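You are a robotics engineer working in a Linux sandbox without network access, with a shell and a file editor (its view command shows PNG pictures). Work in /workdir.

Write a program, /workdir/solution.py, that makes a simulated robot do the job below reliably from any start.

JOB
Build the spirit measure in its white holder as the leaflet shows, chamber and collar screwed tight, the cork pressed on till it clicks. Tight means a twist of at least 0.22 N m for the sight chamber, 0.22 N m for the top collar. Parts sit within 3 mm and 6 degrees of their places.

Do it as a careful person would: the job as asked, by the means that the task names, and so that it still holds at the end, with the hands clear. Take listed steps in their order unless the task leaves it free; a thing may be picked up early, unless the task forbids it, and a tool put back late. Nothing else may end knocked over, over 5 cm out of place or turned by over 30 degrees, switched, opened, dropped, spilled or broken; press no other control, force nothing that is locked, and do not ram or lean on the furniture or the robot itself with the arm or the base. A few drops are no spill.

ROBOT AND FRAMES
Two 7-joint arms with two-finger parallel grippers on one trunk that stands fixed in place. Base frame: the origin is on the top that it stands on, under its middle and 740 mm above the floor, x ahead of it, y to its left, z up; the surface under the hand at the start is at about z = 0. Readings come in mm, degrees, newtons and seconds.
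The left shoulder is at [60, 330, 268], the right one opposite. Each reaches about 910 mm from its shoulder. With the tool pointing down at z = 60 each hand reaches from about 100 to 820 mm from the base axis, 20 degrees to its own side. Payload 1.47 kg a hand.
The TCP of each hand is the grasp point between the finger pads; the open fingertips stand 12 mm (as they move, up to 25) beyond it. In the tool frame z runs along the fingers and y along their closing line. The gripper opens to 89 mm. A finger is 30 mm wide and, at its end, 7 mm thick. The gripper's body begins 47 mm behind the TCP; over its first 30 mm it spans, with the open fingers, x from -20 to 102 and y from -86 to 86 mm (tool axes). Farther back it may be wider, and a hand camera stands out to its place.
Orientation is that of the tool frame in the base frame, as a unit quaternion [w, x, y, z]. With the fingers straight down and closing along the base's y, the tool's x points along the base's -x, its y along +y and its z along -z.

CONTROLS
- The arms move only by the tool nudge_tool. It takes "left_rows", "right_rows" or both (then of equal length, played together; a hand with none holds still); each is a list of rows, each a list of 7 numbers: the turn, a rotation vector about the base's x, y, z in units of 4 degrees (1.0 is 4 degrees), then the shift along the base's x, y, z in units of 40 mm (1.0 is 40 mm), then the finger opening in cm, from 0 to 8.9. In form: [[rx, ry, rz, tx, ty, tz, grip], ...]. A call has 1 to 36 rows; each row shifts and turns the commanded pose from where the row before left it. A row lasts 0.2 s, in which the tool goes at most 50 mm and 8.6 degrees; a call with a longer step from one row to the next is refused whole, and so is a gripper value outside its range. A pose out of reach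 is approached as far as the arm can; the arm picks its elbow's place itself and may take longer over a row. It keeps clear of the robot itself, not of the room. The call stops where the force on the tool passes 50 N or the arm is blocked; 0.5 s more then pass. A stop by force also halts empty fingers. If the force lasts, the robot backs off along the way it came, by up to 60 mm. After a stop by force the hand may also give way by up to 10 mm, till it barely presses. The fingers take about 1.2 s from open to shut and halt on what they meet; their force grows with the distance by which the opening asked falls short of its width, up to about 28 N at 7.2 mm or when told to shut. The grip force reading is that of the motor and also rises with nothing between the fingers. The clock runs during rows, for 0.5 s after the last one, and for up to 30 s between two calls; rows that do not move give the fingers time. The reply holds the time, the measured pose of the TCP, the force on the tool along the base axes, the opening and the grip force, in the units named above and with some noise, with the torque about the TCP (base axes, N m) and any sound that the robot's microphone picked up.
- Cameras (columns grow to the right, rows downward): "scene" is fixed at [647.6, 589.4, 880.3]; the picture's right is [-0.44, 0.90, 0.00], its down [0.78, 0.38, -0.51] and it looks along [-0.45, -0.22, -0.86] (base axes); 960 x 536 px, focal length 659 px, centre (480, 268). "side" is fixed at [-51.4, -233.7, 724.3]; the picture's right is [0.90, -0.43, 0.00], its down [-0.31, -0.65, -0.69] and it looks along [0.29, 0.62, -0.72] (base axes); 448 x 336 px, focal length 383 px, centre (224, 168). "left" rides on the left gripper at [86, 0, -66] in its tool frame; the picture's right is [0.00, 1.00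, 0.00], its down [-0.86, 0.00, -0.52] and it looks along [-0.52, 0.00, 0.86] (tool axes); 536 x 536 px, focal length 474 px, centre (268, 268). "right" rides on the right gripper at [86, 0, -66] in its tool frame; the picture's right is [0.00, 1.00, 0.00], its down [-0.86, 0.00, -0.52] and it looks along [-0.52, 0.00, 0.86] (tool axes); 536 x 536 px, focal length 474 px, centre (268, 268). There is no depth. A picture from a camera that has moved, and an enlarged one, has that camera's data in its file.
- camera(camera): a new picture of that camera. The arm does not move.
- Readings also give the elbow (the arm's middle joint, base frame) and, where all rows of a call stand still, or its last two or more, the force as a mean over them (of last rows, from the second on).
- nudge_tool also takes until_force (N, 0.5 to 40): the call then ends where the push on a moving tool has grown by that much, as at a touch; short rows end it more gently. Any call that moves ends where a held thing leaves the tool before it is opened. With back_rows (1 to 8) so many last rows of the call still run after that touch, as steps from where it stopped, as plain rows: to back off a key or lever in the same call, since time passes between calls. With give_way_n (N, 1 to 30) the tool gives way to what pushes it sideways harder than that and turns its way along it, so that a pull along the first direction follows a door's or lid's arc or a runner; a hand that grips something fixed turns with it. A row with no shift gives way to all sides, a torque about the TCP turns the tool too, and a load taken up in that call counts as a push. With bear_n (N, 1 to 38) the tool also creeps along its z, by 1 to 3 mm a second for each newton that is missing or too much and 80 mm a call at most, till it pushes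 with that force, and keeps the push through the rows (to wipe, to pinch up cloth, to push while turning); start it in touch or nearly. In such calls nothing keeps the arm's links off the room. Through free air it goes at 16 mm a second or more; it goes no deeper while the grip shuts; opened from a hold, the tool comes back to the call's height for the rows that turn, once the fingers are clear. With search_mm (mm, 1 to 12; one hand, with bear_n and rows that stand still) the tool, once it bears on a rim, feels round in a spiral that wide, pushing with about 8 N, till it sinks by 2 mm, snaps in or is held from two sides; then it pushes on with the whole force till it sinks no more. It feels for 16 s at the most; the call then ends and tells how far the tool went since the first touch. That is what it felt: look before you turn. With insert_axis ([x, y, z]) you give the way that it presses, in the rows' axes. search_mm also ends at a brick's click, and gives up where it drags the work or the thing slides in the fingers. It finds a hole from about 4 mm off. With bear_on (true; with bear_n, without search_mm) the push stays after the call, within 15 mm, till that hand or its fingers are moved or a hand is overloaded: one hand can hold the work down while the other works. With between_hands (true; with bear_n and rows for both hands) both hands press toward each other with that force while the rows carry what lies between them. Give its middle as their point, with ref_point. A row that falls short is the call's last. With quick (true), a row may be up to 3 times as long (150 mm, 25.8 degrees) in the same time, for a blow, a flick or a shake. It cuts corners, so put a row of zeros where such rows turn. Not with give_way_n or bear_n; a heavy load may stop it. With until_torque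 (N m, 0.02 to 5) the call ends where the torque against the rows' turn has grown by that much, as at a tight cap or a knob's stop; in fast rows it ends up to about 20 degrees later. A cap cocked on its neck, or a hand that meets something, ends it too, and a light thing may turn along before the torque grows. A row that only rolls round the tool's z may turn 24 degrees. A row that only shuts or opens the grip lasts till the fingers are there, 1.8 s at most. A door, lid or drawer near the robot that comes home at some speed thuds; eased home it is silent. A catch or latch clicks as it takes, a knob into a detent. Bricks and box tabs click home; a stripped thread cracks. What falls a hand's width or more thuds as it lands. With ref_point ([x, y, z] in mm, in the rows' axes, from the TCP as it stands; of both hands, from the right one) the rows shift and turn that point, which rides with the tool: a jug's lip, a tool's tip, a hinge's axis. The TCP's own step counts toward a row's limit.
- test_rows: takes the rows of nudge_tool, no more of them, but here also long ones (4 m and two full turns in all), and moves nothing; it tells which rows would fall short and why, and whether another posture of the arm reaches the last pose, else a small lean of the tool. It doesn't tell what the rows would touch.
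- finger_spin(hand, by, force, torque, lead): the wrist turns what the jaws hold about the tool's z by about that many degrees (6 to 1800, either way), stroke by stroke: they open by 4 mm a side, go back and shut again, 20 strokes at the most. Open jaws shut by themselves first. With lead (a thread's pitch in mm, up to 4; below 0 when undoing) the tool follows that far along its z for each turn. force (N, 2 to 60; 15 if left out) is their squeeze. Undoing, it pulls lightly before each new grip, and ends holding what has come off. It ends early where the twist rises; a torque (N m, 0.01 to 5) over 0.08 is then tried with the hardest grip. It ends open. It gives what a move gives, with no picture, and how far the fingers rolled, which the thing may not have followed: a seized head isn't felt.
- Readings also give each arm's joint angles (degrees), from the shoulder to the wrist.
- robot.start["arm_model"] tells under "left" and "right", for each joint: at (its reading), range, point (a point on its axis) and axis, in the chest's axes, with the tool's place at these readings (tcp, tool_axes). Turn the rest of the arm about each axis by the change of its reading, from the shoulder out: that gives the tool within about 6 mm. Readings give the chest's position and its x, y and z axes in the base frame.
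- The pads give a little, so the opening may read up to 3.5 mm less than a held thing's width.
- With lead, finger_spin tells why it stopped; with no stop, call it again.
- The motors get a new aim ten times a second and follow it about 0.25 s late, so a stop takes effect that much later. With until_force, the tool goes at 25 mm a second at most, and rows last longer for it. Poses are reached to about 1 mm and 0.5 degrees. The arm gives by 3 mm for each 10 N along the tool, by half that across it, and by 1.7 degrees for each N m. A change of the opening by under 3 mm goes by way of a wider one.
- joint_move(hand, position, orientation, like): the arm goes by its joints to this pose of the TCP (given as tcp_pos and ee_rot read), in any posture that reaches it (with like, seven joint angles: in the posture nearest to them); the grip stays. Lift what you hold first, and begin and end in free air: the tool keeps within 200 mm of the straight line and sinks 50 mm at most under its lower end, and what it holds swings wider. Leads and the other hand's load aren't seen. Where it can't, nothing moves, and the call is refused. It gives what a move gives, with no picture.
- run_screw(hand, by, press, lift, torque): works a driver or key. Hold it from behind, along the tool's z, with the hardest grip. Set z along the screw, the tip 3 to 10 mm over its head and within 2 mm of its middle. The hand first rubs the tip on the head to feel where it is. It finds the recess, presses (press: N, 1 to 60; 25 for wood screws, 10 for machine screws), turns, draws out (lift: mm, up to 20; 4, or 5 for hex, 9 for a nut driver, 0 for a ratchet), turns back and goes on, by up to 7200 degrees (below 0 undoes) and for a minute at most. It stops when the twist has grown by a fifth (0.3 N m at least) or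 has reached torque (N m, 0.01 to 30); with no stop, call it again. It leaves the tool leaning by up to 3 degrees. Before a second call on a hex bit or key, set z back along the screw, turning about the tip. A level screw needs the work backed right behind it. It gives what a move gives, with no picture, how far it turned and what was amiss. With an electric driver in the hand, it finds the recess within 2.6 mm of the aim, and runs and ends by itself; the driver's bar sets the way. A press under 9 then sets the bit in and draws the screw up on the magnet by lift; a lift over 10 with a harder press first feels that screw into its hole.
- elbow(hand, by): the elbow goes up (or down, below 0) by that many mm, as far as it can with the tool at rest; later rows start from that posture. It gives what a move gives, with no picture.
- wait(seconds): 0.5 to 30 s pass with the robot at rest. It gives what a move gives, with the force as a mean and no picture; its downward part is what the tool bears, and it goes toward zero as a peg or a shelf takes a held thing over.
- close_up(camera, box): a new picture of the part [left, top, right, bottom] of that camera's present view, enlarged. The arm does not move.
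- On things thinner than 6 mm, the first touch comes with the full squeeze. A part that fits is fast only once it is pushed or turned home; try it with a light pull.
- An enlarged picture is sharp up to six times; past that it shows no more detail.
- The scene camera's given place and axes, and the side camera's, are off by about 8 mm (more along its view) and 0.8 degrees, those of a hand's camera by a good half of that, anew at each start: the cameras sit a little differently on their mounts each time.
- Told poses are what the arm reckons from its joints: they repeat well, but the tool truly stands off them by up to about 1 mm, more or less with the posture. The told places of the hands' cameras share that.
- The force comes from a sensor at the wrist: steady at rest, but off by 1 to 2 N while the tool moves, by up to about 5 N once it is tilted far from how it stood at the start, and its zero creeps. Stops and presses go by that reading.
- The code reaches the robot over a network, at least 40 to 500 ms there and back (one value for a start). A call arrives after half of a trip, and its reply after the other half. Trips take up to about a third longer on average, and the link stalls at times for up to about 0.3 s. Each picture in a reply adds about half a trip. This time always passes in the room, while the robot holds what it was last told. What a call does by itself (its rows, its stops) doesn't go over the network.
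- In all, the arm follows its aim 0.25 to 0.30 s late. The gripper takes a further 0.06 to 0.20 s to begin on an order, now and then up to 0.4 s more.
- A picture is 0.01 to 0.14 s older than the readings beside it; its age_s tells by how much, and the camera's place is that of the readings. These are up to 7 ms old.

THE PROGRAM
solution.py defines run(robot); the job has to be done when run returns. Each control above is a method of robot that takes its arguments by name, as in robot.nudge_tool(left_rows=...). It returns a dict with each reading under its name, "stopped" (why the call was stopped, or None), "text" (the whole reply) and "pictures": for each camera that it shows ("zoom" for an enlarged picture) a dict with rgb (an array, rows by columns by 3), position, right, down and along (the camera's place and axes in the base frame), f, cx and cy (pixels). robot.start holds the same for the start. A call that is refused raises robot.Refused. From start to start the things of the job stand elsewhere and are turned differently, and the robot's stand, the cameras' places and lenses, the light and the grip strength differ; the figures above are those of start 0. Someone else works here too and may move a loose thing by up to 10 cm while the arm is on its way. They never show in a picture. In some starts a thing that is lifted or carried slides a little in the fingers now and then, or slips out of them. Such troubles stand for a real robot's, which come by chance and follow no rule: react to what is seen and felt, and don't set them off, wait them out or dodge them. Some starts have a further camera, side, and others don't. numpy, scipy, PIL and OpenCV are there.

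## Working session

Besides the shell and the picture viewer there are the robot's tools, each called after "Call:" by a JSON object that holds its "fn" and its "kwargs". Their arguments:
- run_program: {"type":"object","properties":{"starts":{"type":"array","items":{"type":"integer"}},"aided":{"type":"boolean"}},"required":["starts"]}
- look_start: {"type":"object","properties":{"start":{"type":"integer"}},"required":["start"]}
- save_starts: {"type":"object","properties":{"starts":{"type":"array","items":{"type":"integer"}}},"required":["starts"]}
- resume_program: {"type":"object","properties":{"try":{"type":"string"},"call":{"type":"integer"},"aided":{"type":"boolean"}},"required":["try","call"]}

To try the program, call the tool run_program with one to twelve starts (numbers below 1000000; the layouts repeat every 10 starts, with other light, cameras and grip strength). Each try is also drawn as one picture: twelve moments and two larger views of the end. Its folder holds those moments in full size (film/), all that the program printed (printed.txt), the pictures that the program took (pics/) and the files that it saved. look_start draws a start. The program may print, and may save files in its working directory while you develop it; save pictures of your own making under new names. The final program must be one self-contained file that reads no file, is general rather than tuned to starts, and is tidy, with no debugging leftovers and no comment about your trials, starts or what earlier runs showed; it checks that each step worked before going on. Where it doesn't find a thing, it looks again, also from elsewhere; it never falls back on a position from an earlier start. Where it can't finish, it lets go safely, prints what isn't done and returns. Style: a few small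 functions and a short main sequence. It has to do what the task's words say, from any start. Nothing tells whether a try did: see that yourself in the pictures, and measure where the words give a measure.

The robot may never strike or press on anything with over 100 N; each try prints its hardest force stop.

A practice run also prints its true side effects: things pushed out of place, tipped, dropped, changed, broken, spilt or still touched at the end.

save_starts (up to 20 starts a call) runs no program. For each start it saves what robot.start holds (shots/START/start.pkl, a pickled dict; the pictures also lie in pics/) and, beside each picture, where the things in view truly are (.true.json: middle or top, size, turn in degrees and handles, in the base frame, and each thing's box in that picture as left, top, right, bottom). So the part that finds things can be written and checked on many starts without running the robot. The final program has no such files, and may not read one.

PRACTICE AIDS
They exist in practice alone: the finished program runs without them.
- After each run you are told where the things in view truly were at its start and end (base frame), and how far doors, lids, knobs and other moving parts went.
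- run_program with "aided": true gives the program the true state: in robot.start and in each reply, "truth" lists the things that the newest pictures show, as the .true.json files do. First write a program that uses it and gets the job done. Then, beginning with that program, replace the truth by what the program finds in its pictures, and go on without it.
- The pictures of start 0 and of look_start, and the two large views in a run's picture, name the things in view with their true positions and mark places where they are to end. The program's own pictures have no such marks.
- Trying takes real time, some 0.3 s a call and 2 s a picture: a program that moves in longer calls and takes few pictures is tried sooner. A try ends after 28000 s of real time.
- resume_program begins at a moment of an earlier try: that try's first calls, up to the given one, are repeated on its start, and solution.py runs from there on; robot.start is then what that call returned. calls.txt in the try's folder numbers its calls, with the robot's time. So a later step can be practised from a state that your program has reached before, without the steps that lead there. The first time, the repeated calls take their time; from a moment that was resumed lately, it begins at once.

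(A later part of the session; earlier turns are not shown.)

```bash
cd /workdir; cat src/h_look.py src/i_grip.py src/j_build.py
```

```text
def overviews(eye, offset):
    """Wide views from stations on two arcs about the arm's base; each station keeps the turn that it first had."""
    views = []
    for radius, bearing in STATIONS:
        spot = eye.hand.arm.shoulder * [1, 1, 0] + turn(2, bearing + offset)[:, 0] * (radius + 3 * offset)
        yaws = eye.turns.get((bearing, offset), range(0, 360, 30))
        with suppress(NoWay):
            eye.turns[bearing, offset] = [yaws[eye.hand.go([eye.facing(spot, tool(yaw, -28), 480) for yaw in yaws])]]
            views.append(eye.wide())
    if len(views) < 3:
        raise Trouble('the table cannot be looked over')
    return views


def look_round(eye, thing, distances, size=0):
    """Close views of a thing, each from another side."""
    views, ways = [], np.array(list(product(range(0, 360, 30), (0, -20, 20))))
    costs = np.abs(ways[:, 1]) / 12
    for distance in distances:
        poses = [eye.facing(thing.middle, tool(*way), distance) for way in ways]
        sights = thing.middle + np.linspace(.2, 1, 12)[:, None, None] * [p + R @ CAMERA_AT - thing.middle for p, R in poses]
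        chosen = eye.hand.go(poses, costs + 5 * short(np.maximum(eye.hand.room.gap(sights, thing).min(0), 0), 20))
        views.append(eye.close(thing.middle, max(size, thing.shape.size + 22)))
        costs = costs + 40 * short(np.abs((ways[:, 0] - ways[chosen, 0] + 180) % 360 - 180), 100)
    return views


def best_fit(thing, poses, views, others, spread, **options):
    """Fits a thing from each pose and each of its look-alike rolls, and leaves it at the best; gives the match."""
    tried = []
    for (p, R), roll in product(poses, thing.shape.rolls):
        thing.p, thing.R = p, R @ turn(2, roll)
        tried.append((fit([thing], views, spread, others, thing.R, **options), thing.p, thing.R))
    _, thing.p, thing.R = max(tried, key=lambda entry: entry[0])
    return fit([thing], views, np.divide(spread, 2), others, thing.R, **options)


def freedom(part, shift, rise, tilt):
    """A spread for fitting a part along its own axes."""
    return [shift, shift, rise, tilt, tilt, {1: 0, 3: 30, 4: 4}[len(part.shape.rolls)]]


def upright(part):
    """The least turn that stands a part upright."""
    return Rot.align_vectors([UP], [part.R[:, 2]])[0].as_matrix()


def rest(part):
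    """Takes a part that is nearly upright, or nearly on the table, the holder's plate or a stub, to be so."""
    if lean(part.R) < 3:
        part.R = upright(part) @ part.R
    levels = np.array([0, 6, STUB]) - part.floor
    part.p = part.p + UP * levels[np.abs(levels) < 2.5].sum()


def inspect(eye, part, poses, others):
    """Looks at a part from two sides, where it is thought to be in one of these poses; gives the match."""
    part.p, part.R = poses[0]
    match = best_fit(part, poses, look_round(eye, part, (210, 210)), others, freedom(part, 3, 3, 5))
    rest(part)
    return match


def find_holder(eye, holder, survey):
    """Finds the holder, and on it how the camera truly sits on the hand."""
    for _, _, poses in survey.search(holder, [])[:3]:
        holder.p, holder.R = poses[0]
        views = look_round(eye, holder, (210, 260, 210, 260)) + [overview.view for overview in survey.views]
        if best_fit(holder, poses, views, [], [3, 3, 0, 0, 0, 3], loose=[3, 3, 5, .4, .4, .4]) > LIKELY:
            return survey.chart()
        eye.mount[:], holder.p = 0, None
    raise Trouble('the holder was not found')


def find_part(eye, part, survey, others):
    """Finds a part where it last was or where the survey suggests, unless the survey shows it unmoved."""
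    places, found = [poses for _, _, poses in survey.search(part, others)[:6]], [(LIKELY, None, part.R)]
    if part.p is not None:
        if any(norm(p - part.p) < 4 and R[:, 2] @ part.R[:, 2] > .9 for poses in places[:2] for p, R in poses):
            return
        places.insert(0, [(part.p, part.R)])
    for poses in places:
        with suppress(NoWay):
            found.append((inspect(eye, part, poses, others), part.p, part.R))
        if found[-1][0] > SURE - .05:
            break
    _, part.p, part.R = max(found, key=lambda entry: entry[0])


# ---------------------------------------------------------------- taking and putting

def grasp(part, R):
    """The pose for gripping a part with the tool axes R, as far down on it as its hold and its support allow."""
    hold, axis = part.hold, part.R[:, 2]
    z = tip(hold.width)
    corners = np.array([[11, 0, z - 4], [-11, 0, z - 4]]) @ R.T
    p = part.p - R @ [9 * np.clip(-3 * R[2, 0], -1, 1), hold.aside, z - 10]
    start = hold.low if lean(part.R) < 45 else max(0, (hold.low + hold.high) / 2 - 20)
    p = p + axis * (start + 5.5 - ((p + corners - part.p) @ axis).min())
    return p + UP * max(0, max(part.floor + min(start, 0) + 5.5, 4.3) - (p + corners)[:, 2].min()), R


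def grips(part):
    """Tool axes that can take a part, with the angles at which they meet its axis."""
    yaws = heading(part.R[:, 2]) * (lean(part.R) > 1) + np.arange(0, 360, 15)
    pitches = [pitch for pitch in (0, 10, 20, 30, 44, -10, -20, -30, -44, -58) if abs(pitch) >= 20 or not part.hold.aside]
    ways = [(upright(part).T @ tool(yaw, pitch), pitch) for yaw, pitch in product(yaws, pitches)]
    return [(R, pitch) for R, pitch in ways if abs(R[2, 1]) < .2 and lean(R) > 118]


def check_grip(eye, part, view=None):
    """Measures how the part sits in the fingers."""
    hand, view = eye.hand, view or eye.close(part.middle, part.shape.size + 16)
    if part.fixing == 'rubber' and not part.hold.aside:
        axis = part.R[:, 2]
        across = unit(np.cross(hand.R[:, 1], axis))
        part.R, part.squash[1] = np.c_[across, np.cross(axis, across), axis], hand.gap / 38.9
    elif hand.gap < hand.grip + 1:
        raise Trouble(f'the {part.name} is not in the fingers')
    pose, tried = (part.p, part.R), []
    for spread in ([1.2, .4, 1.5, .5, 3, 0], [4, .5, 6, 1, 14, 0]):
        part.p, part.R = pose
        fit([part], [view], spread, axes=hand.R)
        tried.append((fit([part], [view], freedom(part, .3, .3, .5), axes=part.R), part.p, part.R))
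        if tried[0][0] > SURE:
            break
    match, part.p, part.R = max(tried, key=lambda entry: entry[0])
    if match < LIKELY:
        part.p, part.R = pose
        raise Trouble(f'the {part.name} is not seen in the fingers')


def approach(hand, part):
    """Chooses a hold and goes over the part; gives the tool's axes and the angle at which they meet the part's."""
    for part.hold in (hold for hold in part.holds if hold.low > -2 or part.floor > STUB - 2):
        hand.jaws(part.hold.opening)
        ways = grips(part)
        with suppress(NoWay):
            return ways[hand.go([grasp(part, R) for R, _ in ways], [abs(pitch) / 10 + 9 * (abs(pitch) > 30) for _, pitch in ways], 85, part)]
    raise NoWay(f'the {part.name} cannot be reached')


def pick(eye, part):
    """Takes a part up; tells whether it is held fit for building in."""
    hand, standing = eye.hand, lean(part.R) < 45
    R, pitch = approach(hand, part)
    p, _ = grasp(part, R)
    way_in = retreat(R) / retreat(R)[2] * (part.top + 28 - p[2])
    hand.glide(p + way_in, R, 5, until_force=5)
    view = eye.close(part.middle, part.shape.size + 18)
    if fit([part], [view], [1.5, 1.5, .4, 0, 0, 2], hand.room.known(part)) < LIKELY:
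        raise Trouble(f'the {part.name} is no longer where it was')
    p, _ = grasp(part, R)
    hand.glide(p + way_in - 4 * retreat(R), R)
    if not hand.glide(p, R, 3, until_force=4) and norm(hand.p - p) > 3:
        raise Trouble(f'something is in the way of the fingers at the {part.name}')
    hand.jaws(part.hold.width - part.hold.squeeze)
    part.p, hand.held = part.p + R[:, 1] * (part.hold.aside - (part.p - hand.p) @ R[:, 1]), part
    hand.glide(hand.aim[0] + UP * (14 if part.floor < 30 else 60), pace=4)
    rise(hand, 70 if part.floor < 45 else 20)
    check_grip(eye, part)
    return standing and abs(pitch) <= 30


def onto(hand, foot, yaw=0):
    """The tool pose that has the held part upright with its foot there, turned by yaw."""
    Q = turn(2, yaw) @ upright(hand.held)
    return foot + Q @ (hand.p - hand.held.p), Q @ hand.R


def lower(hand, z, force=4):
    """Lowers the held part till it is down at the height z or meets something."""
    for slack, pace in ((14, 4), (0, 1)):
        drop = hand.held.floor - z - slack
        if drop > 1 and not hand.glide(hand.aim[0] - UP * drop, pace=pace, until_force=force):
            break


def rise(hand, by=75):
    hand.glide(hand.aim[0] + retreat(hand.R) * by, pace=15)


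def release(hand):
    """Opens the fingers and draws them off the part."""
    part, hand.held = hand.held, None
    part.squash[1] = 1
    hand.jaws(part.hold.opening)
    rise(hand)


def set_down(eye):
    """Stands the held part upright on a free spot that is easy to reach."""
    hand, part, room = eye.hand, eye.hand.held, eye.hand.room
    taken = np.any([~room.bare] + [footprint(thing, 4) for thing in room.known(part)], 0)
    reach = norm(CELLS - hand.arm.shoulder * [1, 1, 0], axis=2)
    ease = np.minimum(distance_to(taken), 80) - np.maximum(0, np.abs(reach - 290) - 70) - np.maximum(0, 220 - norm(CELLS, axis=2))
    spot = CELLS[np.unravel_index((ease - norm(CELLS - part.p, axis=2) / 40).argmax(), ease.shape)]
    hand.go([onto(hand, spot, yaw) for yaw in range(0, 360, 15)], rise=50, target=part)
    with suppress(Trouble):
        check_grip(eye, part)
    hand.glide(*onto(hand, spot + UP * 24), pace=8, until_force=3)
    lower(hand, -10, 3)
    release(hand)
    part.p, part.R = part.p * [1, 1, 0], upright(part) @ part.R


# ---------------------------------------------------------------- building

def seat_pose(part):
    """Where a part belongs, given where its base stands."""
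    base = part.base
    R = base.R if base.base is None else upright(base) @ base.R
    return base.world(UP * (part.seat - base.seat)), R


def mouth_of(part):
    """Where a part first meets its base."""
    return part.base.world(UP * part.base.shape.height)


def sits(part, beside=2.5, above=1.8, tilt=5):
    """Whether a part is so near its seat."""
    off = part.p - seat_pose(part)[0]
    return norm(off[:2]) < beside and -1.8 < off[2] < above and lean(part.R) < tilt


def perches(part):
    """The poses in which a part may sit on the measure: home, just set on, or a ring hanging askew."""
    p, R = seat_pose(part)
    askew = [(mouth_of(part) + Q @ [1, 0, -6.5], Q @ turn(1, 30)) for Q in turn(2, np.arange(0, 360, 60))]
    return [(p, R), (p + 9 * UP, R)] + (askew if part.shape.height < 12 else [])


def seen_on_measure(eye, part, views):
    """Finds how a part sits on the measure, if it does."""
    others = eye.hand.room.known(part)
    return best_fit(part, perches(part), views, others, freedom(part, 2, 4, 8)) > LIKELY and sits(part, 15, 45, 60)


def measure(eye, part):
    """Checks how a part has come to sit on the measure; from further sides if one picture leaves doubt."""
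    part.p, part.R = seat_pose(part)[0] + UP * 9 * (part.loose and part.fixing == 'thread'), upright(part) @ part.R
    view, pose = eye.close(part.middle, part.shape.size + 30), (part.p, part.R)
    if best_fit(part, [pose], [view], eye.hand.room.known(part), freedom(part, .8, 1.5, 2)) < SURE or not sits(part, above=11):
        part.p, part.R = pose
        if not seen_on_measure(eye, part, look_round(eye, part, (200, 200))):
            part.p = None
            raise Trouble(f'the {part.name} is not seen on the measure')


def sight_base(eye, part, view, built):
    """Fits what the part goes onto, along with what is fast on that."""
    base, loose = part.base, [thing for thing in built if thing.name in ('spring', 'plunger')]
    group = [base] if base in loose or not built else [thing for thing in built if thing not in loose]
    poses = [(thing.p, thing.R) for thing in group]
    if fit(group, [view], [.8, .8, .3, .3, .3, .5], eye.hand.room.known(*group)) < LIKELY - .07:
        raise Trouble(f'the {base.name} is not as it was left')
    for thing, (p, _) in zip(group, poses):
        thing.p = np.r_[thing.p[:2], thing.seat]


def line_up(eye, part, built, height):
    """Brings the held part just over this height above its base, by a picture that shows both."""
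    hand = eye.hand
    for look in (True, False):
        yaw = 0 if built else heading(part.base.R[:, 0]) - heading(part.R[:, 0])
        hand.glide(*onto(hand, np.r_[mouth_of(part)[:2], height + (8 if look else 4)], yaw), pace=4, until_force=4)
        if look:
            view = eye.close((part.middle + mouth_of(part)) / 2, part.shape.size + 28 + part.p[2] - mouth_of(part)[2])
            check_grip(eye, part, view)
            sight_base(eye, part, view, built)


def ease_down(eye, part):
    """Lowers a seal over its spigot. Where its rim catches it tips, and is then shifted towards its high side."""
    hand, mouth = eye.hand, mouth_of(part)
    for z in (mouth[2] - 3, mouth[2] - 5.5, part.seat + 6):
        hand.glide(*onto(hand, np.r_[mouth[:2], z]), pace=1)
        try:
            check_grip(eye, part)
        except Trouble:
            return
        if lean(part.R) > 3:
            mouth = mouth - unit(part.R[:, 2] * [1, 1, 0]) * min(lean(part.R) / 10, .8)


def insert(eye, part, built):
    """Lowers a rigid part till it rests in or on its base."""
    for _ in range(3):
        line_up(eye, part, built, mouth_of(part)[2])
        lower(eye.hand, part.seat - 2, 9 if part.fixing == 'click' else 4)
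        if part.p[2] < (mouth_of(part)[2] - 1.5 if part.fixing == 'thread' else part.seat + 5):
            return
    raise Trouble(f'the {part.name} does not go onto the {part.base.name}')


def put_on(eye, part, built):
    """Carries the held part to the measure, sets it on and lets it go."""
    hand, top = eye.hand, max(thing.top for thing in [part.base, *built])
    yaws = range(0, 360, 15) if built else [heading(part.base.R[:, 0]) - heading(part.R[:, 0])]
    room = hand.clearance([onto(hand, seat_pose(part)[0], yaw) for yaw in yaws], part, part.base, *built)
    hand.go([onto(hand, np.r_[part.base.p[:2], top + 8], yaw) for yaw in yaws], np.where(room > 0, 8 * short(room, 14), np.inf), 22, part)
    check_grip(eye, part)
    hand.heard = ''
    if part.hold.aside:
        line_up(eye, part, built, top - 3)
    elif part.fixing == 'rubber':
        line_up(eye, part, built, mouth_of(part)[2])
        ease_down(eye, part)
    else:
        insert(eye, part, built)
    release(hand)


def screw(eye, part):
    """Turns a part that has been set on till it is tight."""
    hand = eye.hand
    hand.jaws(part.hold.opening)
    part.R = upright(part) @ part.R
    poses = [grasp(part, tool(yaw)) for yaw in range(0, 360, 30)]
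    if not hand.glide(*poses[hand.go(poses, rise=60, target=part)], pace=4, until_force=5):
        raise Trouble(f'something is in the way of the fingers at the {part.name}')
    for _ in range(4):
        reply = hand.call('finger_spin', hand=hand.side, by=1260, force=15, torque=TIGHT, lead=3)
        hand.aim, hand.grip = (hand.p, hand.R), hand.gap
        if reply['stopped']:
            part.loose = 'rose to the torque' not in reply['stopped']
            break
    rise(hand)


def press(eye, part):
    """Pushes a part home with the fingertips, one of them on its highest side."""
    hand = eye.hand
    hand.jaws(2 * part.shape.outline[:, 0].min() + (.4 if part.fixing == 'rubber' else -6))
    home = seat_pose(part)[0] + UP * (part.shape.height + tip(hand.gap))
    yaws = heading(part.R[:, 2]) + np.arange(90, 450, 180 if lean(part.R) > 4 else 30)
    hand.go([(home + UP * 34, tool(yaw)) for yaw in yaws], rise=30, target=part)
    hand.glide(home + UP * (part.top - part.seat - part.shape.height + 4), pace=4, until_force=4)
    hand.glide(home - UP * 5, pace=1, until_force=14)
    rise(hand)


def add(eye, part, built):
    """Brings one part home from wherever it is, step by step as the pictures show it."""
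    for _ in range(7):
        if sits(part) and not part.loose:
            return
        if part.fixing == 'thread' and sits(part, 3, 11, 6):
            screw(eye, part)
        elif part.fixing in ('rubber', 'click') and sits(part, 3, 11, 12):
            press(eye, part)
        elif pick(eye, part):
            put_on(eye, part, built)
        else:
            set_down(eye)
            continue
        if part.fixing == 'click' and 'snap' in eye.hand.heard:
            part.loose = False
        measure(eye, part)
    raise Trouble(f'the {part.name} does not go home')


def review(eye, part, built):
    """After a setback: sees whether the part has got onto the measure, and whether the loose valve is still there."""
    pose, (part.p, part.R) = (part.p, part.R), seat_pose(part)
    views = look_round(eye, part, (260, 260), 150)
    if not seen_on_measure(eye, part, views):
        part.p, part.R = pose
    if not any(thing.fixing == 'thread' for thing in built):
        for thing in built[:]:
            if not (seen_on_measure(eye, thing, views) and sits(thing, 4, 4, 12)):
                built.remove(thing)


def locate(eye, holder, parts, built, earlier):
    """Looks the table over, and finds the holder and the parts that are not built in."""
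    room = eye.hand.room
    eye.hand.jaws(89)
    survey = Survey(overviews(eye, 12 * (len(earlier) % 3 == 2)), eye.hand.arm.shoulder, sum(earlier, []))
    earlier.append(survey.views)
    room.chart(survey.bare | survey.mat)
    if holder.p is None:
        find_holder(eye, holder, survey)
    else:
        review(eye, next(part for part in parts if part not in built), built)
    others = [holder, *built]
    for part in sorted(parts, key=lambda part: -abs(part.tint[1]) - part.shape.size / 1000):
        if part not in built and (part.p is None or part.floor < 40):
            find_part(eye, part, survey, others)
        others += [part] * (part.p is not None and part not in built)
    room.bare = survey.bare
    room.chart(survey.bare | survey.mat)


def let_go(eye):
    """Puts down whatever the hand still holds, and lifts the hand clear."""
    hand, part = eye.hand, eye.hand.held
    with suppress(Trouble):
        rise(hand, 40)
        if part:
            if hand.gap < hand.grip + 1.5:
                check_grip(eye, part)
            set_down(eye)
    if hand.held:
        hand.held, part.p, part.squash[1] = None, None, 1


def run(robot):
    holder, built, surveys = make_holder(), [], []
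    parts = make_parts(holder)
    room = Room([holder, *parts])
    eye = Eye(Hand(robot, 'left', room))
    for _ in range(9):
        try:
            Hand(robot, 'right', room).go([(np.array([330., -520, 400]), tool(yaw)) for yaw in (90, 120, 150, 180)]) if not surveys else 0
            locate(eye, holder, parts, built, surveys)
            for part in (part for part in parts if part not in built):
                if part.p is None:
                    raise Trouble(f'the {part.name} was not found')
                add(eye, part, built)
                built.append(part)
            return rise(eye.hand, 60)
        except Trouble as why:
            print('Setback:', why)
            let_go(eye)
    print('Not done:', ', '.join(part.name for part in parts if part not in built))
```

```bash
cd /workdir; cat src/x_dev.py src/y_resume.py tools/mk.sh tools/sum.sh; cat an/s0.py; cat an/c1.py | head -30; df -h . | tail -1
```

```text
# ---- development only
import pickle, time, sys, traceback
np.set_printoptions(precision=1,suppress=True,linewidth=250)
_f=open('log.txt','w'); _T0=time.time(); DEV=dict(all={},n=0,calls=0,truth=[],t=0,fits=[],depth=0,eye=None)
def log(*a): print(*a,file=_f,flush=True)
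NAMES={'valve body':'valve body','spring':'valve spring','plunger':'plunger','lower seal':'chamber seal','upper seal':'chamber seal','sight chamber':'sight chamber','top collar':'top collar','size ring':'size ring','cork':'bottle cork'}
class Spy:
    def __init__(s,r): s._r=r; s.start=r.start; s.Refused=r.Refused
    def __getattr__(s,k):
        def f(**a):
            DEV['calls']+=1
            try: r=getattr(s._r,k)(**a)
            except s._r.Refused as e: log('    REFUSED',k,np.round(a.get('like',0)),e); raise
            if r.get('truth') and r.get('pictures'):
                DEV['truth']=r['truth']
                for x in r['truth']: DEV['all'][x['name'],tuple(np.round(np.array(x['centre'])/15)) if 'seal' in x['name'] and 'centre' in x else 0]=x
            if k=='test_rows' and 'short' in r['text']: log('    test_rows',r['text'][:200])
            if 'left_tcp_pos' in r and k!='test_rows':
                DEV['t']=r['t']; h=a.get('hand') or ('right' if 'right_rows' in a else 'left'); R=Rot.from_quat(np.roll(r[h+'_ee_rot'],-1)).as_matrix()
                log(f"    #{DEV['calls']} {r['t']:.0f}s {k[:5]} {a.get('until_force','')} p={np.array(r[h+'_tcp_pos'])} lean={180-lean(R):.0f} yaw={heading(-R[:,0]):.0f} gap={r[h+'_finger_gap']} g={r[h+'_gripper_force']} F={np.array(r[h+'_contact_force'])}",('q=%s'%np.round(r[h+'_joint angles']).astype(int)+(' OFF %s'%np.round(a['like']) if np.abs(np.subtract(a['like'],r[h+'_joint angles'])).max()>20 else '') if k=='joint_move' else ''),(r['stopped'] or '')[:90],r.get('heard') or '',r.get('fingers rolled') or '')
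            return r
        return f
def draw(view,things,others,tag):
    im=(255*(view.rgb/255.)**.75).astype(np.uint8).copy()
    try: P,N=view.outline(things,others,1.2)
    except Exception: P=np.zeros((0,3))
    for q in view.project(P): cv2.circle(im,tuple(np.round(q*16).astype(int)),12,(0,255,0),-1,cv2.LINE_AA,4)
    im=im[::-1,::-1,::-1].copy(); cv2.putText(im,tag,(3,28),0,.5,(0,255,255),1)
    DEV['n']+=1; cv2.imwrite(f"v{DEV['n']:03d}.jpg",im,[1,80])
def tell(tag,m,things,views,others,p0):
    t=things[0]; tr=[x for x in DEV['truth'] if x['name']==NAMES.get(t.name)]; s=''
    if tr:
        c=t.world((t.shape.rims.max(0)+t.shape.rims.min(0))/2); x=min(tr,key=lambda x:norm(c-x['centre'])); s=f"ERR={c-x['centre']} tilt={x['tilt']}"
    log(f"  FIT {tag} {t.name} v{DEV['n']+1} m={m:.2f} p={t.p} d={t.p-p0} lean={lean(t.R):.1f} yaw={heading(t.R[:,0]):.0f}",s)
    for v in views[:4]: draw(v,things,others,f'{tag} {t.name} {m:.2f}')
_fit=fit
def fit(things,views,spread,others=(),*a,**k):
    p0=things[0].p.copy(); m=_fit(things,views,spread,others,*a,**k); who=sys._getframe(1).f_code.co_name
    if who=='best_fit': DEV['fits'].append(round(m,2))
    elif who!='check_grip' or spread[0]<1: tell(who,m,things,views,others,p0)
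    return m
_best=best_fit
def best_fit(thing,poses,views,others,*a,**k):
    DEV['fits']=[]; m=_best(thing,poses,views,others,*a,**k); tell(sys._getframe(1).f_code.co_name+str(DEV['fits']).replace(' ',''),m,[thing],views,others,poses[0][0])
    if thing.name=='holder': log('  MOUNT',np.round(views[0].mount*100)); pickle.dump([dict(rgb=v.rgb,f=v.f,centre=v.centre,axes=v.axes,at=v.at,mount=v.mount,fing=[(f.shape.boxes,f.R,f.p) for f in v.fingers]) for v in views]+[(thing.p,thing.R),DEV['truth']],open('cal.pkl','wb'))
    return m
_search=Survey.search
def search(s,thing,others):
    r=_search(s,thing,others); log('  SEARCH',thing.name,[(round(float(p[1]),2),*p[0][:2].astype(int).tolist(),int(lean(p[2][0][1]))) for p in r[:4]]); return r
Survey.search=search
def traced(name):
    f=globals()[name]
    def g(*a,**k):
        part=next((x.name for x in a if isinstance(x,Thing)),'')
        log(f"{name.upper()} {part} call {DEV['calls']} t={DEV['t']:.0f} real={time.time()-_T0:.0f}")
        if name=='locate': DEV['all']={}
        if name in('add','locate'):
            e=a[0]; pickle.dump(dict(things=[(t.p,t.R) for t in e.hand.room.things],inland=np.float16(e.hand.room.inland),bare=e.hand.room.bare,grip=e.hand.grip,aim=e.hand.aim,mount=e.mount,built=[t.name for t in (a[2] if name=='add' else a[3])],loose=[t.loose for t in e.hand.room.things],turns=e.turns,start={k:v for k,v in e.hand.robot.start.items() if k in('arm_model','pictures','chest position')}),open(f"state_{DEV['calls']}.pkl",'wb'))
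        try: r=f(*a,**k)
        except Trouble as e: log(f'  TROUBLE in {name}: {e}'); raise
        if name=='locate': room=a[0].hand.room; cv2.imwrite(f"chart_{DEV['calls']}.png",np.clip(128-room.inland*4,0,255).astype(np.uint8)[::-1,::-1])
        return r
    globals()[name]=g
for _n in 'locate add pick set_down put_on press screw let_go review'.split(): traced(_n)
_ov=overviews
def overviews(eye,offset):
    T={}; views=_ov(eye,offset)
    pickle.dump(dict(views=[vdict(v) for v in views],truth=list(DEV['all'].values()),holder=(eye.hand.room.things[0].p,eye.hand.room.things[0].R)),open(f"survey_{DEV['calls']}.pkl",'wb')); return views
def vdict(v): return dict(rgb=v.rgb,f=v.f,centre=v.centre,axes=v.axes,at=v.at,mount=v.mount.copy(),fing=[(f.shape.boxes,f.R,f.p) for f in v.fingers])
_cg=check_grip
def check_grip(eye,part,view=None):
    p,R=part.p,part.R; _cg(eye,part,view); a=np.degrees(np.arccos(min(1,R[:,2]@part.R[:,2]))); d=(part.middle-p-R@part.shape.middle)@eye.hand.R
    if norm(d)>2 or a>4: log('  SLID',part.name,d,round(a,1))
_run=run
def run(robot):
    try: _run(Spy(robot))
    except Exception: log(traceback.format_exc()); raise
    log(f"END t={DEV['t']:.0f} real={time.time()-_T0:.0f} calls={DEV['calls']}"); print(f"t={DEV['t']:.0f} real={time.time()-_T0:.0f} calls={DEV['calls']}")

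def restore(robot,path):
    st=pickle.load(open(path,'rb')); robot=Spy(robot); robot.start={**robot.start,**st['start']}
    holder=make_holder(); parts=make_parts(holder); room=Room([holder,*parts])
    for t,(p,R) in zip(room.things,st['things']): t.p,t.R=p,R
    for t,l in zip(room.things,st.get('loose',[])): t.loose=l
    room.inland=np.float64(st['inland']); room.bare=st['bare']
    hand=Hand(robot,'left',room); hand.grip=st['grip']; hand.aim=st['aim']; eye=Eye(hand); eye.mount[:]=st['mount']
    return robot,eye,holder,parts,parts[:st['built']] if isinstance(st['built'],int) else [p for p in parts if p.name in st['built']]
def truth(eye,name):
    r=eye.hand.robot.camera(camera='left'); log('  TRUTH',[(np.round(x['centre'],1).tolist(),x.get('tilt')) for x in r.get('truth',[]) if x['name']==name])
def run(robot):
    try: experiment(robot)
    except Exception: log(traceback.format_exc())
    log(f"END t={DEV['t']:.0f} real={time.time()-_T0:.0f} calls={DEV['calls']}")
#!/bin/bash
# mk.sh [extra files]: development build; mk.sh final: the clean program
cd /workdir
if [ "$1" = final ]; then cat src/[a-j]_*.py > solution.py; else cat src/[a-j]_*.py src/x_dev.py "$@" > solution.py; fi
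python3 -m py_compile solution.py && python3 -m pyflakes solution.py 2>/dev/null | head
#!/bin/bash
# sum.sh run_dir: key events
for d in "$@"; do echo "== $d"; 
grep -aE "SLID|TROUBLE|REFUSED|^PRESS|^LET_GO|^LOCATE|^SET_DOWN|^END|Traceback|Error|MOUNT| OFF " $d/log.txt | cut -c1-170
grep -aE "FIT" $d/log.txt | awk '{for(i=1;i<=NF;i++) if($i ~ /^m=/){m=substr($i,3); if(m+0<0.47) print}}' | cut -c1-170
grep -aE "^    #" $d/log.txt | grep -aE "thud|crack|blocked|left the tool|passed|50 N" | cut -c1-200
cat $d/printed.txt | cut -c1-200
done
import pickle,glob,sys,time
exec(''.join(open(f).read() for f in sorted(glob.glob('/workdir/src/[a-j]_*.py'))))
np.set_printoptions(precision=2,suppress=True,linewidth=200)
NAMES={'valve body':'valve body','spring':'valve spring','plunger':'plunger','lower seal':'chamber seal','upper seal':'chamber seal','sight chamber':'sight chamber','top collar':'top collar','size ring':'size ring','cork':'bottle cork'}
class FH:
    def __init__(s,gap): s.gap=gap
    def stands(s,p,R): s.p,s.R=p,R
def load(s):
    D=pickle.load(open(f'/workdir/runs/018_start{s}/survey.pkl','rb')); mount=np.zeros(6)
    views=[View(d[0],FH(d[2]),mount) for d in D]; T={}
    for d in D:
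        for t in d[1]: T[(t['name'],tuple(t['centre']))]=t
    return views,list(T.values())
exec(open('/workdir/an/s0.py').read())
from scipy.optimize import minimize
L=pickle.load(open('/workdir/runs/011_start1/log.pkl','rb'))
def mkview(d):
    v=View.__new__(View); v.rgb,v.f,v.centre,v.axes,v.at,v.mount=d['rgb'],d['f'],d['centre'],d['axes'],d['at'],d['mount'].copy()
    v.fingers=[Thing('f',Shape(boxes=b),R=R,p=p) for b,R,p in d['fing']]
    v.shades=cv2.GaussianBlur(np.log(v.rgb.astype(np.float32)+25),(0,0),1.1); v.slopes=[cv2.Sobel(v.shades,-1,*o,scale=1/8) for o in((1,0),(0,1))]
    return v
E=[(e[0],mkview(e[3][0]),e[1][0]) for e in L if e[0].startswith('spring')]
if __name__=='__main__':
    tag,v,(n,p,R)=E[1]; p=np.array([355.86,609.69,0])
    # unwrap on cylinders
    az=heading(v.eye-p); out=[]
    for r in (7.6,6.7):
        A,Z=np.meshgrid(np.linspace(-180,180,900)+az,np.linspace(29,-3,560))
        P=p+np.stack([r*np.cos(np.radians(A)),r*np.sin(np.radians(A)),Z],-1)
        im=sample(v.rgb,v.project(P)).copy()
        for z in range(0,28,2): y=int((29-z)/32*559); cv2.line(im,(0,y),(10,y),(255,0,0)); cv2.line(im,(445,y),(455,y),(255,0,0)); cv2.putText(im,str(z),(12,y+4),0,.4,(255,255,0))
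        out.append(im)
    cv2.imwrite('/tmp/m1.png',np.hstack(out)[...,::-1]); print(az,v.eye-p)
/dev/vda        252G  4.1G   78G   5% /
```

```bash
cd /workdir; for s in 3 4 5 6 7 8 9; do d=runs/030_start$s; echo == $d; ls -l --time-style=full-iso $d/log.txt $d/printed.txt $d/cal.pkl| cut -c24-; grep -a "real=" $d/log.txt | tail -1; tail -3 $d/log.txt | cut -c1-200; done; dmesg 2>/dev/null | tail; cat /sys/fs/cgroup/memory.events 2>/dev/null; nproc
```

```text
== runs/030_start3
t 12079179 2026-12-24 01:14:02.404027047 +0000 runs/030_start3/cal.pkl
t    53417 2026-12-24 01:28:57.930033859 +0000 runs/030_start3/log.txt
t      198 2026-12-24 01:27:45.530031213 +0000 runs/030_start3/printed.txt
REVIEW spring call 473 t=947 real=962
  FIT seen_on_measure[0.38,0.39,0.34,0.37,0.35,0.35,0.41] spring v111 m=0.41 p=[310.8 204.6  40.6] d=[  6.2   4.5 -11.4] lean=25.1 yaw=-37 ERR=[-111.1 -173.2   39.4] tilt=0
  FIT seen_on_measure[0.66,0.59,0.65,0.58,0.65,0.59,0.65,0.58,0.65] valve body v113 m=0.65 p=[304.4 200.3   5.8] d=[-0.6  0.6 -0.2] lean=0.2 yaw=0 ERR=[-0.1 -0.6 -0.2] tilt=0
  FIT seen_on_measure[0.76,0.76,0.44,0.36,0.43,0.42,0.45,0.48,0.76] lower seal v115 m=0.76 p=[304.4 199.8  46. ] d=[-0.1 -0.6  0.1] lean=0.6 yaw=0 ERR=[-0.6 -0.3 -0. ] tilt=0
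== runs/030_start4
t 12078895 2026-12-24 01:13:57.275746153 +0000 runs/030_start4/cal.pkl
t    69561 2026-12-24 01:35:14.015356403 +0000 runs/030_start4/log.txt
t      432 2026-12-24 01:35:14.015356403 +0000 runs/030_start4/printed.txt
END t=1155 real=1346 calls=609
  FIT measure[0.79,0.8] cork v158 m=0.80 p=[306.1 300.4 139.4] d=[ 0.4  0.5 -0. ] lean=0.2 yaw=60 ERR=[ 1.1  0.4 -0.6] tilt=0
    #609 1155s nudge  p=[338.2 282.1 299.7] lean=33 yaw=149 gap=40.9 g=0.1 F=[0.1 0.3 0. ]    
END t=1155 real=1346 calls=609
== runs/030_start5
t 12079180 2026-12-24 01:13:40.848033952 +0000 runs/030_start5/cal.pkl
t    51218 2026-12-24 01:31:37.539660826 +0000 runs/030_start5/log.txt
t      113 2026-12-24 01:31:37.539660826 +0000 runs/030_start5/printed.txt
END t=1070 real=1163 calls=471
  FIT measure[0.8,0.8] cork v117 m=0.80 p=[255.7 550.5 139.2] d=[-0.  -0.1 -0.2] lean=0.7 yaw=60 ERR=[ 0.7 -0.3 -0.8] tilt=0
    #471 1070s nudge  p=[255.2 551.7 299.9] lean=0 yaw=-30 gap=39.9 g=0.0 F=[ 0.4  0.4 -0.3]    
END t=1070 real=1163 calls=471
== runs/030_start6
t 12079179 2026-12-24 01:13:42.598000405 +0000 runs/030_start6/cal.pkl
t    22810 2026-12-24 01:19:04.974012187 +0000 runs/030_start6/log.txt
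t       92 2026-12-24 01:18:18.355434491 +0000 runs/030_start6/printed.txt
REVIEW spring call 204 t=404 real=396
    #208 414s joint  p=[347.5 425.2 222.4] lean=0 yaw=-150 gap=88.9 g=0.0 F=[0.5 0.1 0. ] q=[-16 -34  -2 148  -1  65  13]   
  FIT seen_on_measure[0.32,0.3,0.34,0.3,0.29,0.29,0.34] spring v45 m=0.34 p=[303.2 403.2  50.8] d=[-1.8  1.6 -1.6] lean=8.9 yaw=-158 ERR=[-23.3  49.9  44.6] tilt=0
  FIT seen_on_measure[0.67,0.63,0.67,0.63,0.68,0.64,0.67,0.63,0.68] valve body v47 m=0.68 p=[304.8 401.6   6.3] d=[0.2 1.2 0.3] lean=0.2 yaw=1 ERR=[-0.8  0.6  0.3] tilt=0
== runs/030_start7
t 12079179 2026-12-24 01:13:38.318000248 +0000 runs/030_start7/cal.pkl
t    31786 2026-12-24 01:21:22.774017224 +0000 runs/030_start7/log.txt
t      106 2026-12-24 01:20:28.172053263 +0000 runs/030_start7/printed.txt
REVIEW spring call 289 t=477 real=515
    #290 480s joint  p=[219.6 175.5 294.7] lean=14 yaw=49 gap=88.8 g=0.0 F=[ 0.2 -0.1  0.3] q=[  30  -49   -1  145   13   90 -102]   
    #291 482s joint  p=[305.6 350.9 221.7] lean=0 yaw=90 gap=88.8 g=0.0 F=[0.4 0.  0.2] q=[ -4 -47  -1 156   0  71 -94]   
    #293 487s joint  p=[348.4 423.1 222.6] lean=0 yaw=-150 gap=88.8 g=0.0 F=[0.2 0.  0.5] q=[-16 -33  -2 148  -1  66  13]   
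== runs/030_start8
t 12079180 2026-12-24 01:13:45.491165245 +0000 runs/030_start8/cal.pkl
t    40509 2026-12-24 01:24:45.703122543 +0000 runs/030_start8/log.txt
t       74 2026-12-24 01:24:45.703122543 +0000 runs/030_start8/printed.txt
END t=656 real=723 calls=370
  FIT measure[0.78,0.78] cork v93 m=0.78 p=[304.6 449.1 139.5] d=[-0.2  0.5  0.1] lean=0.3 yaw=30 ERR=[-0.4 -0.8 -0.5] tilt=0
    #370 656s nudge  p=[305.3 448.4 300.7] lean=0 yaw=-60 gap=40.0 g=0.2 F=[-0.1  0.   0.2]    
END t=656 real=723 calls=370
== runs/030_start9
t 12079179 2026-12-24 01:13:33.334000066 +0000 runs/030_start9/cal.pkl
t    34799 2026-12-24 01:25:42.414026713 +0000 runs/030_start9/log.txt
t       25 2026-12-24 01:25:42.414026713 +0000 runs/030_start9/printed.txt
END t=676 real=805 calls=316
  FIT measure[0.74,0.74] cork v84 m=0.74 p=[304.9 400.8 139.5] d=[-0.2  0.3  0.1] lean=0.5 yaw=15 ERR=[-0.   0.7 -0.5] tilt=0
    #316 676s nudge  p=[304.  400.4 301.5] lean=0 yaw=45 gap=40.0 g=0.0 F=[-0.4  0.3  0.2]    
END t=676 real=805 calls=316
2
```

```bash
cd /workdir; grep -av "^    #" runs/030_start6/log.txt | cut -c1-210
```

```text
LOCATE holder call 3 t=6 real=6
  SEARCH holder [(0.35, 312, 402, 0), (0.21, 312, 380, 0), (0.2, 308, 422, 0), (0.2, 54, 328, 0)]
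  FIT find_holder[0.7,0.66,0.7] holder v1 m=0.70 p=[304.2 400.7   0. ] d=[-7.8 -1.3  0. ] lean=0.0 yaw=-0 
  MOUNT [-380. -352. -701.   14.  -11.    7.]
  SEARCH lower seal [(0.56, 144, 580, 0), (0.55, 176, 506, 0), (0.07, 160, 608, 0), (0.05, 158, 552, 0)]
  FIT inspect[0.74,0.74] lower seal v5 m=0.74 p=[143.2 579.5  18.1] d=[-0.8 -0.5  0.1] lean=1.0 yaw=0 ERR=[-0.7  0.5  0.1] tilt=0
  SEARCH upper seal [(0.55, 176, 506, 0), (0.07, 160, 608, 0), (0.05, 158, 552, 0), (0.04, 118, 588, 0)]
  FIT inspect[0.76,0.76] upper seal v7 m=0.76 p=[175.6 506.2  18.2] d=[-0.4  0.2  0.2] lean=0.6 yaw=0 ERR=[-0.4  0.1  0.2] tilt=0
  SEARCH size ring [(0.36, 178, 384, 0), (0.04, 158, 386, 0), (0.04, 394, 278, 0), (0.02, 402, 394, 0)]
  FIT inspect[0.56,0.56] size ring v9 m=0.56 p=[175.1 383.4   0. ] d=[-2.9 -0.6  0. ] lean=0.5 yaw=0 ERR=[-0.8  0.4 -0.5] tilt=0
  SEARCH cork [(0.41, 352, 170, 0), (0.29, 230, 644, 95), (0.27, 156, 530, 95), (0.27, 256, 544, 95)]
  FIT inspect[0.71,0.3,0.26,0.71] cork v11 m=0.71 p=[351.2 169.5   0.2] d=[-0.8 -0.5  0.2] lean=0.3 yaw=-0 ERR=[-0.7  0.5  0.2] tilt=0
  SEARCH plunger [(0.43, 252, 406, 0), (0.27, 340, 378, 90), (0.26, 254, 616, 90), (0.26, 280, 562, 90)]
  FIT inspect[0.78,0.29,0.22,0.78] plunger v13 m=0.78 p=[251.3 406.6   0. ] d=[-0.7  0.6  0. ] lean=0.1 yaw=0 ERR=[-0.6  0.6  0. ] tilt=0
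  SEARCH valve body [(0.34, 242, 278, 0), (0.29, 312, 400, 103), (0.28, 396, 276, 0), (0.27, 312, 374, 103)]
  FIT inspect[0.63,0.54,0.58,0.54,0.21,0.16,0.21,0.18,0.19,0.22,0.18,0.2,0.63] valve body v15 m=0.63 p=[241.9 278.6  -0. ] d=[-0.1  0.6 -0. ] lean=0.3 yaw=-52 ERR=[-1.1  0.8  0. ] tilt=0
  SEARCH top collar [(0.49, 404, 396, 0), (0.18, 194, -266, 0), (0.17, 390, 276, 0), (0.16, 368, -260, 112)]
  FIT inspect[0.65,0.2,0.18,0.64] top collar v17 m=0.64 p=[404.5 395.7   0.5] d=[ 0.5 -0.3  0.5] lean=0.3 yaw=-0 ERR=[-0.4  0.6  0.5] tilt=0
  SEARCH sight chamber [(0.41, 394, 276, 0), (0.26, 328, 418, 90), (0.25, 298, 434, 90), (0.25, 318, 438, 90)]
  FIT inspect[0.61,0.22,0.13,0.61] sight chamber v19 m=0.61 p=[393.8 277.3   0.1] d=[-0.2  1.3  0.1] lean=0.2 yaw=0 ERR=[-1.1  1.2  0.1] tilt=0
  SEARCH spring [(0.3, 326, 444, 90), (0.29, 286, 442, 90), (0.29, 326, 354, 0), (0.27, 288, 358, 90)]
  FIT inspect[0.17,0.16,0.14,0.16,0.13,0.15,0.18] spring v21 m=0.18 p=[324.6 430.    8.3] d=[ 2.  -1.3  0.8] lean=97.0 yaw=-22 ERR=[ -1.6  90.7 -12.3] tilt=0
  FIT inspect[0.14,0.12,0.14,0.15,0.16,0.14,0.18,0.25,0.16,0.26] spring v23 m=0.26 p=[260.6 426.5   7.7] d=[-22.  -28.3   0.2] lean=83.2 yaw=113 ERR=[-54.5  74.3  -9.8] tilt=0
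  FIT inspect[0.54,0.35,0.41,0.19,0.22,0.2,0.21,0.21,0.23,0.53] spring v25 m=0.53 p=[327.1 352.5   2.4] d=[ 1.1 -1.5  2.4] lean=0.5 yaw=45 ERR=[-0.9  0.4 -3.6] tilt=0
ADD valve body call 96 t=205 real=219
PICK valve body call 96 t=205 real=219
  FIT pick valve body v27 m=0.69 p=[241.8 279.   -0.2] d=[-0.1  0.3 -0.2] lean=0.0 yaw=-51 ERR=[-1.2  1.  -0.2] tilt=0
  FIT check_grip valve body v28 m=0.72 p=[252.9 276.1  82. ] d=[ 0.  0. -0.] lean=0.0 yaw=-51 ERR=[-1.1  1.1  0. ] tilt=0
PUT_ON valve body call 107 t=228 real=243
  FIT check_grip valve body v29 m=0.70 p=[308.1 403.7  48.4] d=[-0.  0.  0.] lean=0.2 yaw=-0 ERR=[-0.6  0.7 -0.5] tilt=0
  FIT check_grip valve body v30 m=0.72 p=[304.4 401.3  27.1] d=[ 0. -0. -0.] lean=0.2 yaw=0 ERR=[-1.2  0.4 -0.9] tilt=0
  FIT sight_base holder v31 m=0.62 p=[304.7 400.4  -0. ] d=[ 0.5 -0.3 -0. ] lean=0.1 yaw=0 
  FIT check_grip valve body v32 m=0.71 p=[305.1 401.6  27.1] d=[ 0. -0.  0.] lean=0.5 yaw=0 ERR=[-1.2  0.5  0. ] tilt=0
  FIT sight_base holder v33 m=0.64 p=[304.6 400.4   0. ] d=[-0.1 -0.   0. ] lean=0.2 yaw=0 
  FIT measure[0.69,0.65,0.69,0.65,0.69] valve body v34 m=0.69 p=[305.  401.1   5.8] d=[ 0.4  0.7 -0.2] lean=0.3 yaw=-0 ERR=[-0.5  0.1 -0.2] tilt=0
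ADD spring call 124 t=254 real=269
PICK spring call 124 t=254 real=269
  FIT pick spring v35 m=0.00 p=[327.1 352.5   0. ] d=[0. 0. 0.] lean=0.0 yaw=45 ERR=[-0.9  0.5 -6. ] tilt=0
  TROUBLE in pick: the spring is no longer where it was
  TROUBLE in add: the spring is no longer where it was
LET_GO  call 129 t=264 real=276
LOCATE holder call 130 t=266 real=277
REVIEW spring call 160 t=316 real=316
  FIT seen_on_measure[0.34,0.33,0.33,0.3,0.33,0.32,0.35] spring v36 m=0.35 p=[305.3 400.5  47.8] d=[ 0.1 -0.7 -4.1] lean=4.9 yaw=-13 ERR=[-21.8  47.9  41.7] tilt=0
  FIT seen_on_measure[0.68,0.65,0.67,0.64,0.68,0.63,0.67,0.64,0.68] valve body v38 m=0.68 p=[304.9 401.8   6.4] d=[0.4 1.4 0.4] lean=0.2 yaw=1 ERR=[-0.6  0.8  0.4] tilt=0
  SEARCH lower seal [(0.56, 176, 506, 0), (0.53, 144, 580, 0), (0.06, 162, 604, 0), (0.06, 118, 586, 0)]
  SEARCH upper seal [(0.56, 176, 506, 0), (0.06, 162, 604, 0), (0.06, 118, 586, 0), (0.04, 164, 482, 0)]
  SEARCH size ring [(0.34, 178, 384, 0), (0.06, 162, 372, 0), (0.04, 394, 280, 0), (0.03, 162, 396, 0)]
  SEARCH cork [(0.44, 290, 422, 95), (0.42, 352, 170, 0), (0.4, 298, 378, 95), (0.36, 314, 430, 95)]
  SEARCH plunger [(0.48, 288, 378, 0), (0.45, 282, 410, 90), (0.43, 252, 406, 0), (0.42, 320, 420, 0)]
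  FIT inspect[0.77,0.77] plunger v40 m=0.77 p=[251.2 406.6  -0. ] d=[-0.1  0.  -0. ] lean=0.1 yaw=0 ERR=[-0.7  0.6 -0. ] tilt=0
  SEARCH top collar [(0.52, 404, 396, 0), (0.32, 292, 384, 0), (0.27, 290, 422, 0), (0.21, 280, 402, 90)]
  SEARCH sight chamber [(0.42, 394, 276, 0), (0.34, 284, 418, 90), (0.34, 282, 378, 0), (0.32, 312, 434, 90)]
  SEARCH spring [(0.5, 282, 396, 90), (0.45, 294, 422, 90), (0.42, 316, 422, 90), (0.41, 298, 372, 90)]
  FIT inspect[0.5,0.48,0.49,0.49] spring v42 m=0.49 p=[327.3 352.7   1.9] d=[0.1 0.2 1.9] lean=0.3 yaw=53 ERR=[-0.8  0.7 -4.1] tilt=0
ADD spring call 174 t=352 real=354
PICK spring call 174 t=352 real=354
  FIT pick spring v44 m=0.00 p=[327.3 352.7   0. ] d=[0. 0. 0.] lean=0.0 yaw=53 ERR=[-0.7  0.7 -6. ] tilt=0
  TROUBLE in pick: the spring is no longer where it was
  TROUBLE in add: the spring is no longer where it was
LET_GO  call 179 t=363 real=362
LOCATE holder call 180 t=366 real=363
REVIEW spring call 204 t=404 real=396
  FIT seen_on_measure[0.32,0.3,0.34,0.3,0.29,0.29,0.34] spring v45 m=0.34 p=[303.2 403.2  50.8] d=[-1.8  1.6 -1.6] lean=8.9 yaw=-158 ERR=[-23.3  49.9  44.6] tilt=0
  FIT seen_on_measure[0.67,0.63,0.67,0.63,0.68,0.64,0.67,0.63,0.68] valve body v47 m=0.68 p=[304.8 401.6   6.3] d=[0.2 1.2 0.3] lean=0.2 yaw=1 ERR=[-0.8  0.6  0.3] tilt=0
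```

```bash
cd /workdir; grep -av "^    #" runs/030_start7/log.txt | grep -aE "spring|LOCATE|TROUBLE" | cut -c1-210
```

```text
LOCATE holder call 2 t=4 real=4
  SEARCH spring [(0.31, 284, 442, 90), (0.3, 324, 442, 90), (0.29, 244, 416, 90), (0.28, 220, 276, 90)]
  FIT inspect[0.12,0.15,0.12,0.17,0.15,0.16,0.16] spring v21 m=0.16 p=[284.9 428.4   9.5] d=[  4.3 -26.3   2. ] lean=97.2 yaw=-8 ERR=[46.2 25.2  0.8] tilt=90
  FIT inspect[0.19,0.12,0.12,0.16,0.14,0.14,0.17] spring v23 m=0.17 p=[324.9 453.6   3.8] d=[-2.6 -1.2 -3.7] lean=85.2 yaw=-14 ERR=[83.2 24.7 -2.1] tilt=90
  FIT inspect[0.18,0.18,0.19,0.19,0.17,0.19,0.29,0.28,0.3,0.29] spring v25 m=0.29 p=[243.6 416.6  -0.7] d=[ -0.4 -12.6  -8.2] lean=2.4 yaw=-151 ERR=[4.1 0.7 5.3] tilt=90
  FIT inspect[0.11,0.12,0.13,0.14,0.12,0.12,0.17,0.15,0.17,0.17] spring v27 m=0.17 p=[218.1 272.3   2.9] d=[10.9 -0.3 -4.6] lean=85.4 yaw=44 ERR=[ -12.6 -152.8   -3.1] tilt=90
  FIT inspect[0.14,0.14,0.13,0.14,0.14,0.15,0.16,0.17,0.12,0.19] spring v29 m=0.19 p=[293.5 464.7   4.9] d=[-12.5  -8.5  -2.6] lean=88.1 yaw=90 ERR=[66.5 48.6 -1.6] tilt=90
LOCATE holder call 132 t=233 real=270
REVIEW spring call 163 t=268 real=306
  FIT seen_on_measure[0.34,0.34,0.32,0.32,0.35,0.3,0.32] spring v37 m=0.32 p=[307.  398.7  49.8] d=[ 0.7 -0.6 -2.3] lean=3.3 yaw=91 ERR=[ 67.7 -17.1  55.8] tilt=90
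  SEARCH spring [(0.54, 284, 394, 90), (0.46, 288, 422, 90), (0.44, 300, 370, 90), (0.43, 316, 422, 90)]
  FIT inspect[0.34,0.31,0.32,0.39,0.31,0.34,0.2,0.21,0.17,0.39] spring v43 m=0.39 p=[298.2 391.3   2.6] d=[27.4 -2.7 -4.9] lean=86.8 yaw=84 ERR=[ 45.3 -22.9  -3.7] tilt=90
  FIT inspect[0.27,0.33,0.29,0.32,0.35,0.43,0.24,0.31,0.26,0.42] spring v45 m=0.42 p=[311.4 425.8   6.5] d=[26.8 -9.  -1. ] lean=95.3 yaw=85 ERR=[58.6 11.7 -1.7] tilt=90
  FIT inspect[0.34,0.25,0.23,0.19,0.2,0.17,0.18,0.16,0.17,0.39] spring v47 m=0.39 p=[311.5 371.9   9.5] d=[-1.7  1.9  2. ] lean=97.4 yaw=-91 ERR=[ 58.6 -43.3   0.9] tilt=90
  FIT inspect[0.26,0.27,0.35,0.32,0.32,0.22,0.17,0.16,0.18,0.34] spring v49 m=0.34 p=[319.6 434.3   3.4] d=[ 0.2 -0.5 -4.1] lean=77.1 yaw=166 ERR=[77.9  5.7 -0.7] tilt=90
  FIT inspect[0.15,0.13,0.16,0.14,0.11,0.13,0.13] spring v51 m=0.13 p=[302.3 449.7  13.3] d=[ 0.3 -3.5  5.8] lean=92.4 yaw=-176 ERR=[62.3 20.7  5.8] tilt=90
  FIT inspect[0.33,0.25,0.32,0.36] spring v53 m=0.36 p=[315.6 390.9   8.2] d=[2.2 1.4 0.7] lean=89.7 yaw=28 ERR=[ 82.  -36.4   1.2] tilt=90
ADD spring call 198 t=336 real=376
PICK spring call 198 t=336 real=376
  TROUBLE in pick: the spring cannot be reached
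  TROUBLE in add: the spring cannot be reached
LOCATE holder call 200 t=339 real=379
REVIEW spring call 225 t=367 real=408
  FIT seen_on_measure[0.34,0.36,0.36,0.31,0.32,0.29,0.35] spring v55 m=0.35 p=[306.4 399.7  50.9] d=[ 0.   0.3 -1. ] lean=4.8 yaw=146 ERR=[ 67.3 -16.7  56.9] tilt=90
  SEARCH spring [(0.29, 286, 360, 90), (0.28, 244, 416, 90), (0.28, 282, 444, 90), (0.27, 306, 462, 90)]
  FIT inspect[0.0,0.0,0.29,0.35] spring v59 m=0.35 p=[310.3 425.3   7.9] d=[-1.1 -0.5  1.4] lean=91.9 yaw=-98 ERR=[57.4 10.8  0.5] tilt=90
  FIT inspect[0.19,0.18,0.14,0.17,0.15,0.15,0.26,0.16,0.27,0.27] spring v61 m=0.27 p=[264.2 374.7   8.1] d=[-21.8  27.9   0.6] lean=93.0 yaw=-94 ERR=[ 37.2 -42.2   0.4] tilt=90
  FIT inspect[0.19,0.17,0.19,0.18,0.17,0.19,0.25,0.28,0.28,0.29] spring v63 m=0.29 p=[236.3 413.7  -0.3] d=[ -7.7 -15.5  -7.8] lean=12.0 yaw=-90 ERR=[-2.8  0.2  5.4] tilt=90
  FIT inspect[0.12,0.12,0.12,0.12,0.16,0.14,0.12,0.11,0.13,0.16] spring v65 m=0.16 p=[282.3 451.1   2.6] d=[-3.1 19.9 -4.9] lean=93.9 yaw=14 ERR=[45.2 22.5 -5.3] tilt=90
  FIT inspect[0.16,0.16,0.16,0.2,0.17,0.16,0.12,0.13,0.14,0.2] spring v67 m=0.20 p=[305.  474.    0.2] d=[-1.  25.2 -7.3] lean=85.0 yaw=-174 ERR=[65.3 45.1 -5.7] tilt=90
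  FIT inspect[0.14,0.13,0.14,0.13,0.14,0.12,0.14] spring v69 m=0.14 p=[305.8 352.5   9.9] d=[-0.2 25.7  2.4] lean=89.9 yaw=-7 ERR=[ 64.2 -76.4   2.9] tilt=90
  FIT inspect[0.12,0.12,0.11,0.11,0.12,0.11,0.1] spring v71 m=0.10 p=[311.8 434.6   7. ] d=[-15.6 -22.1  -0.5] lean=85.8 yaw=154 ERR=[79.4 29.2  1. ] tilt=90
LOCATE holder call 261 t=441 real=488
REVIEW spring call 289 t=477 real=515
```

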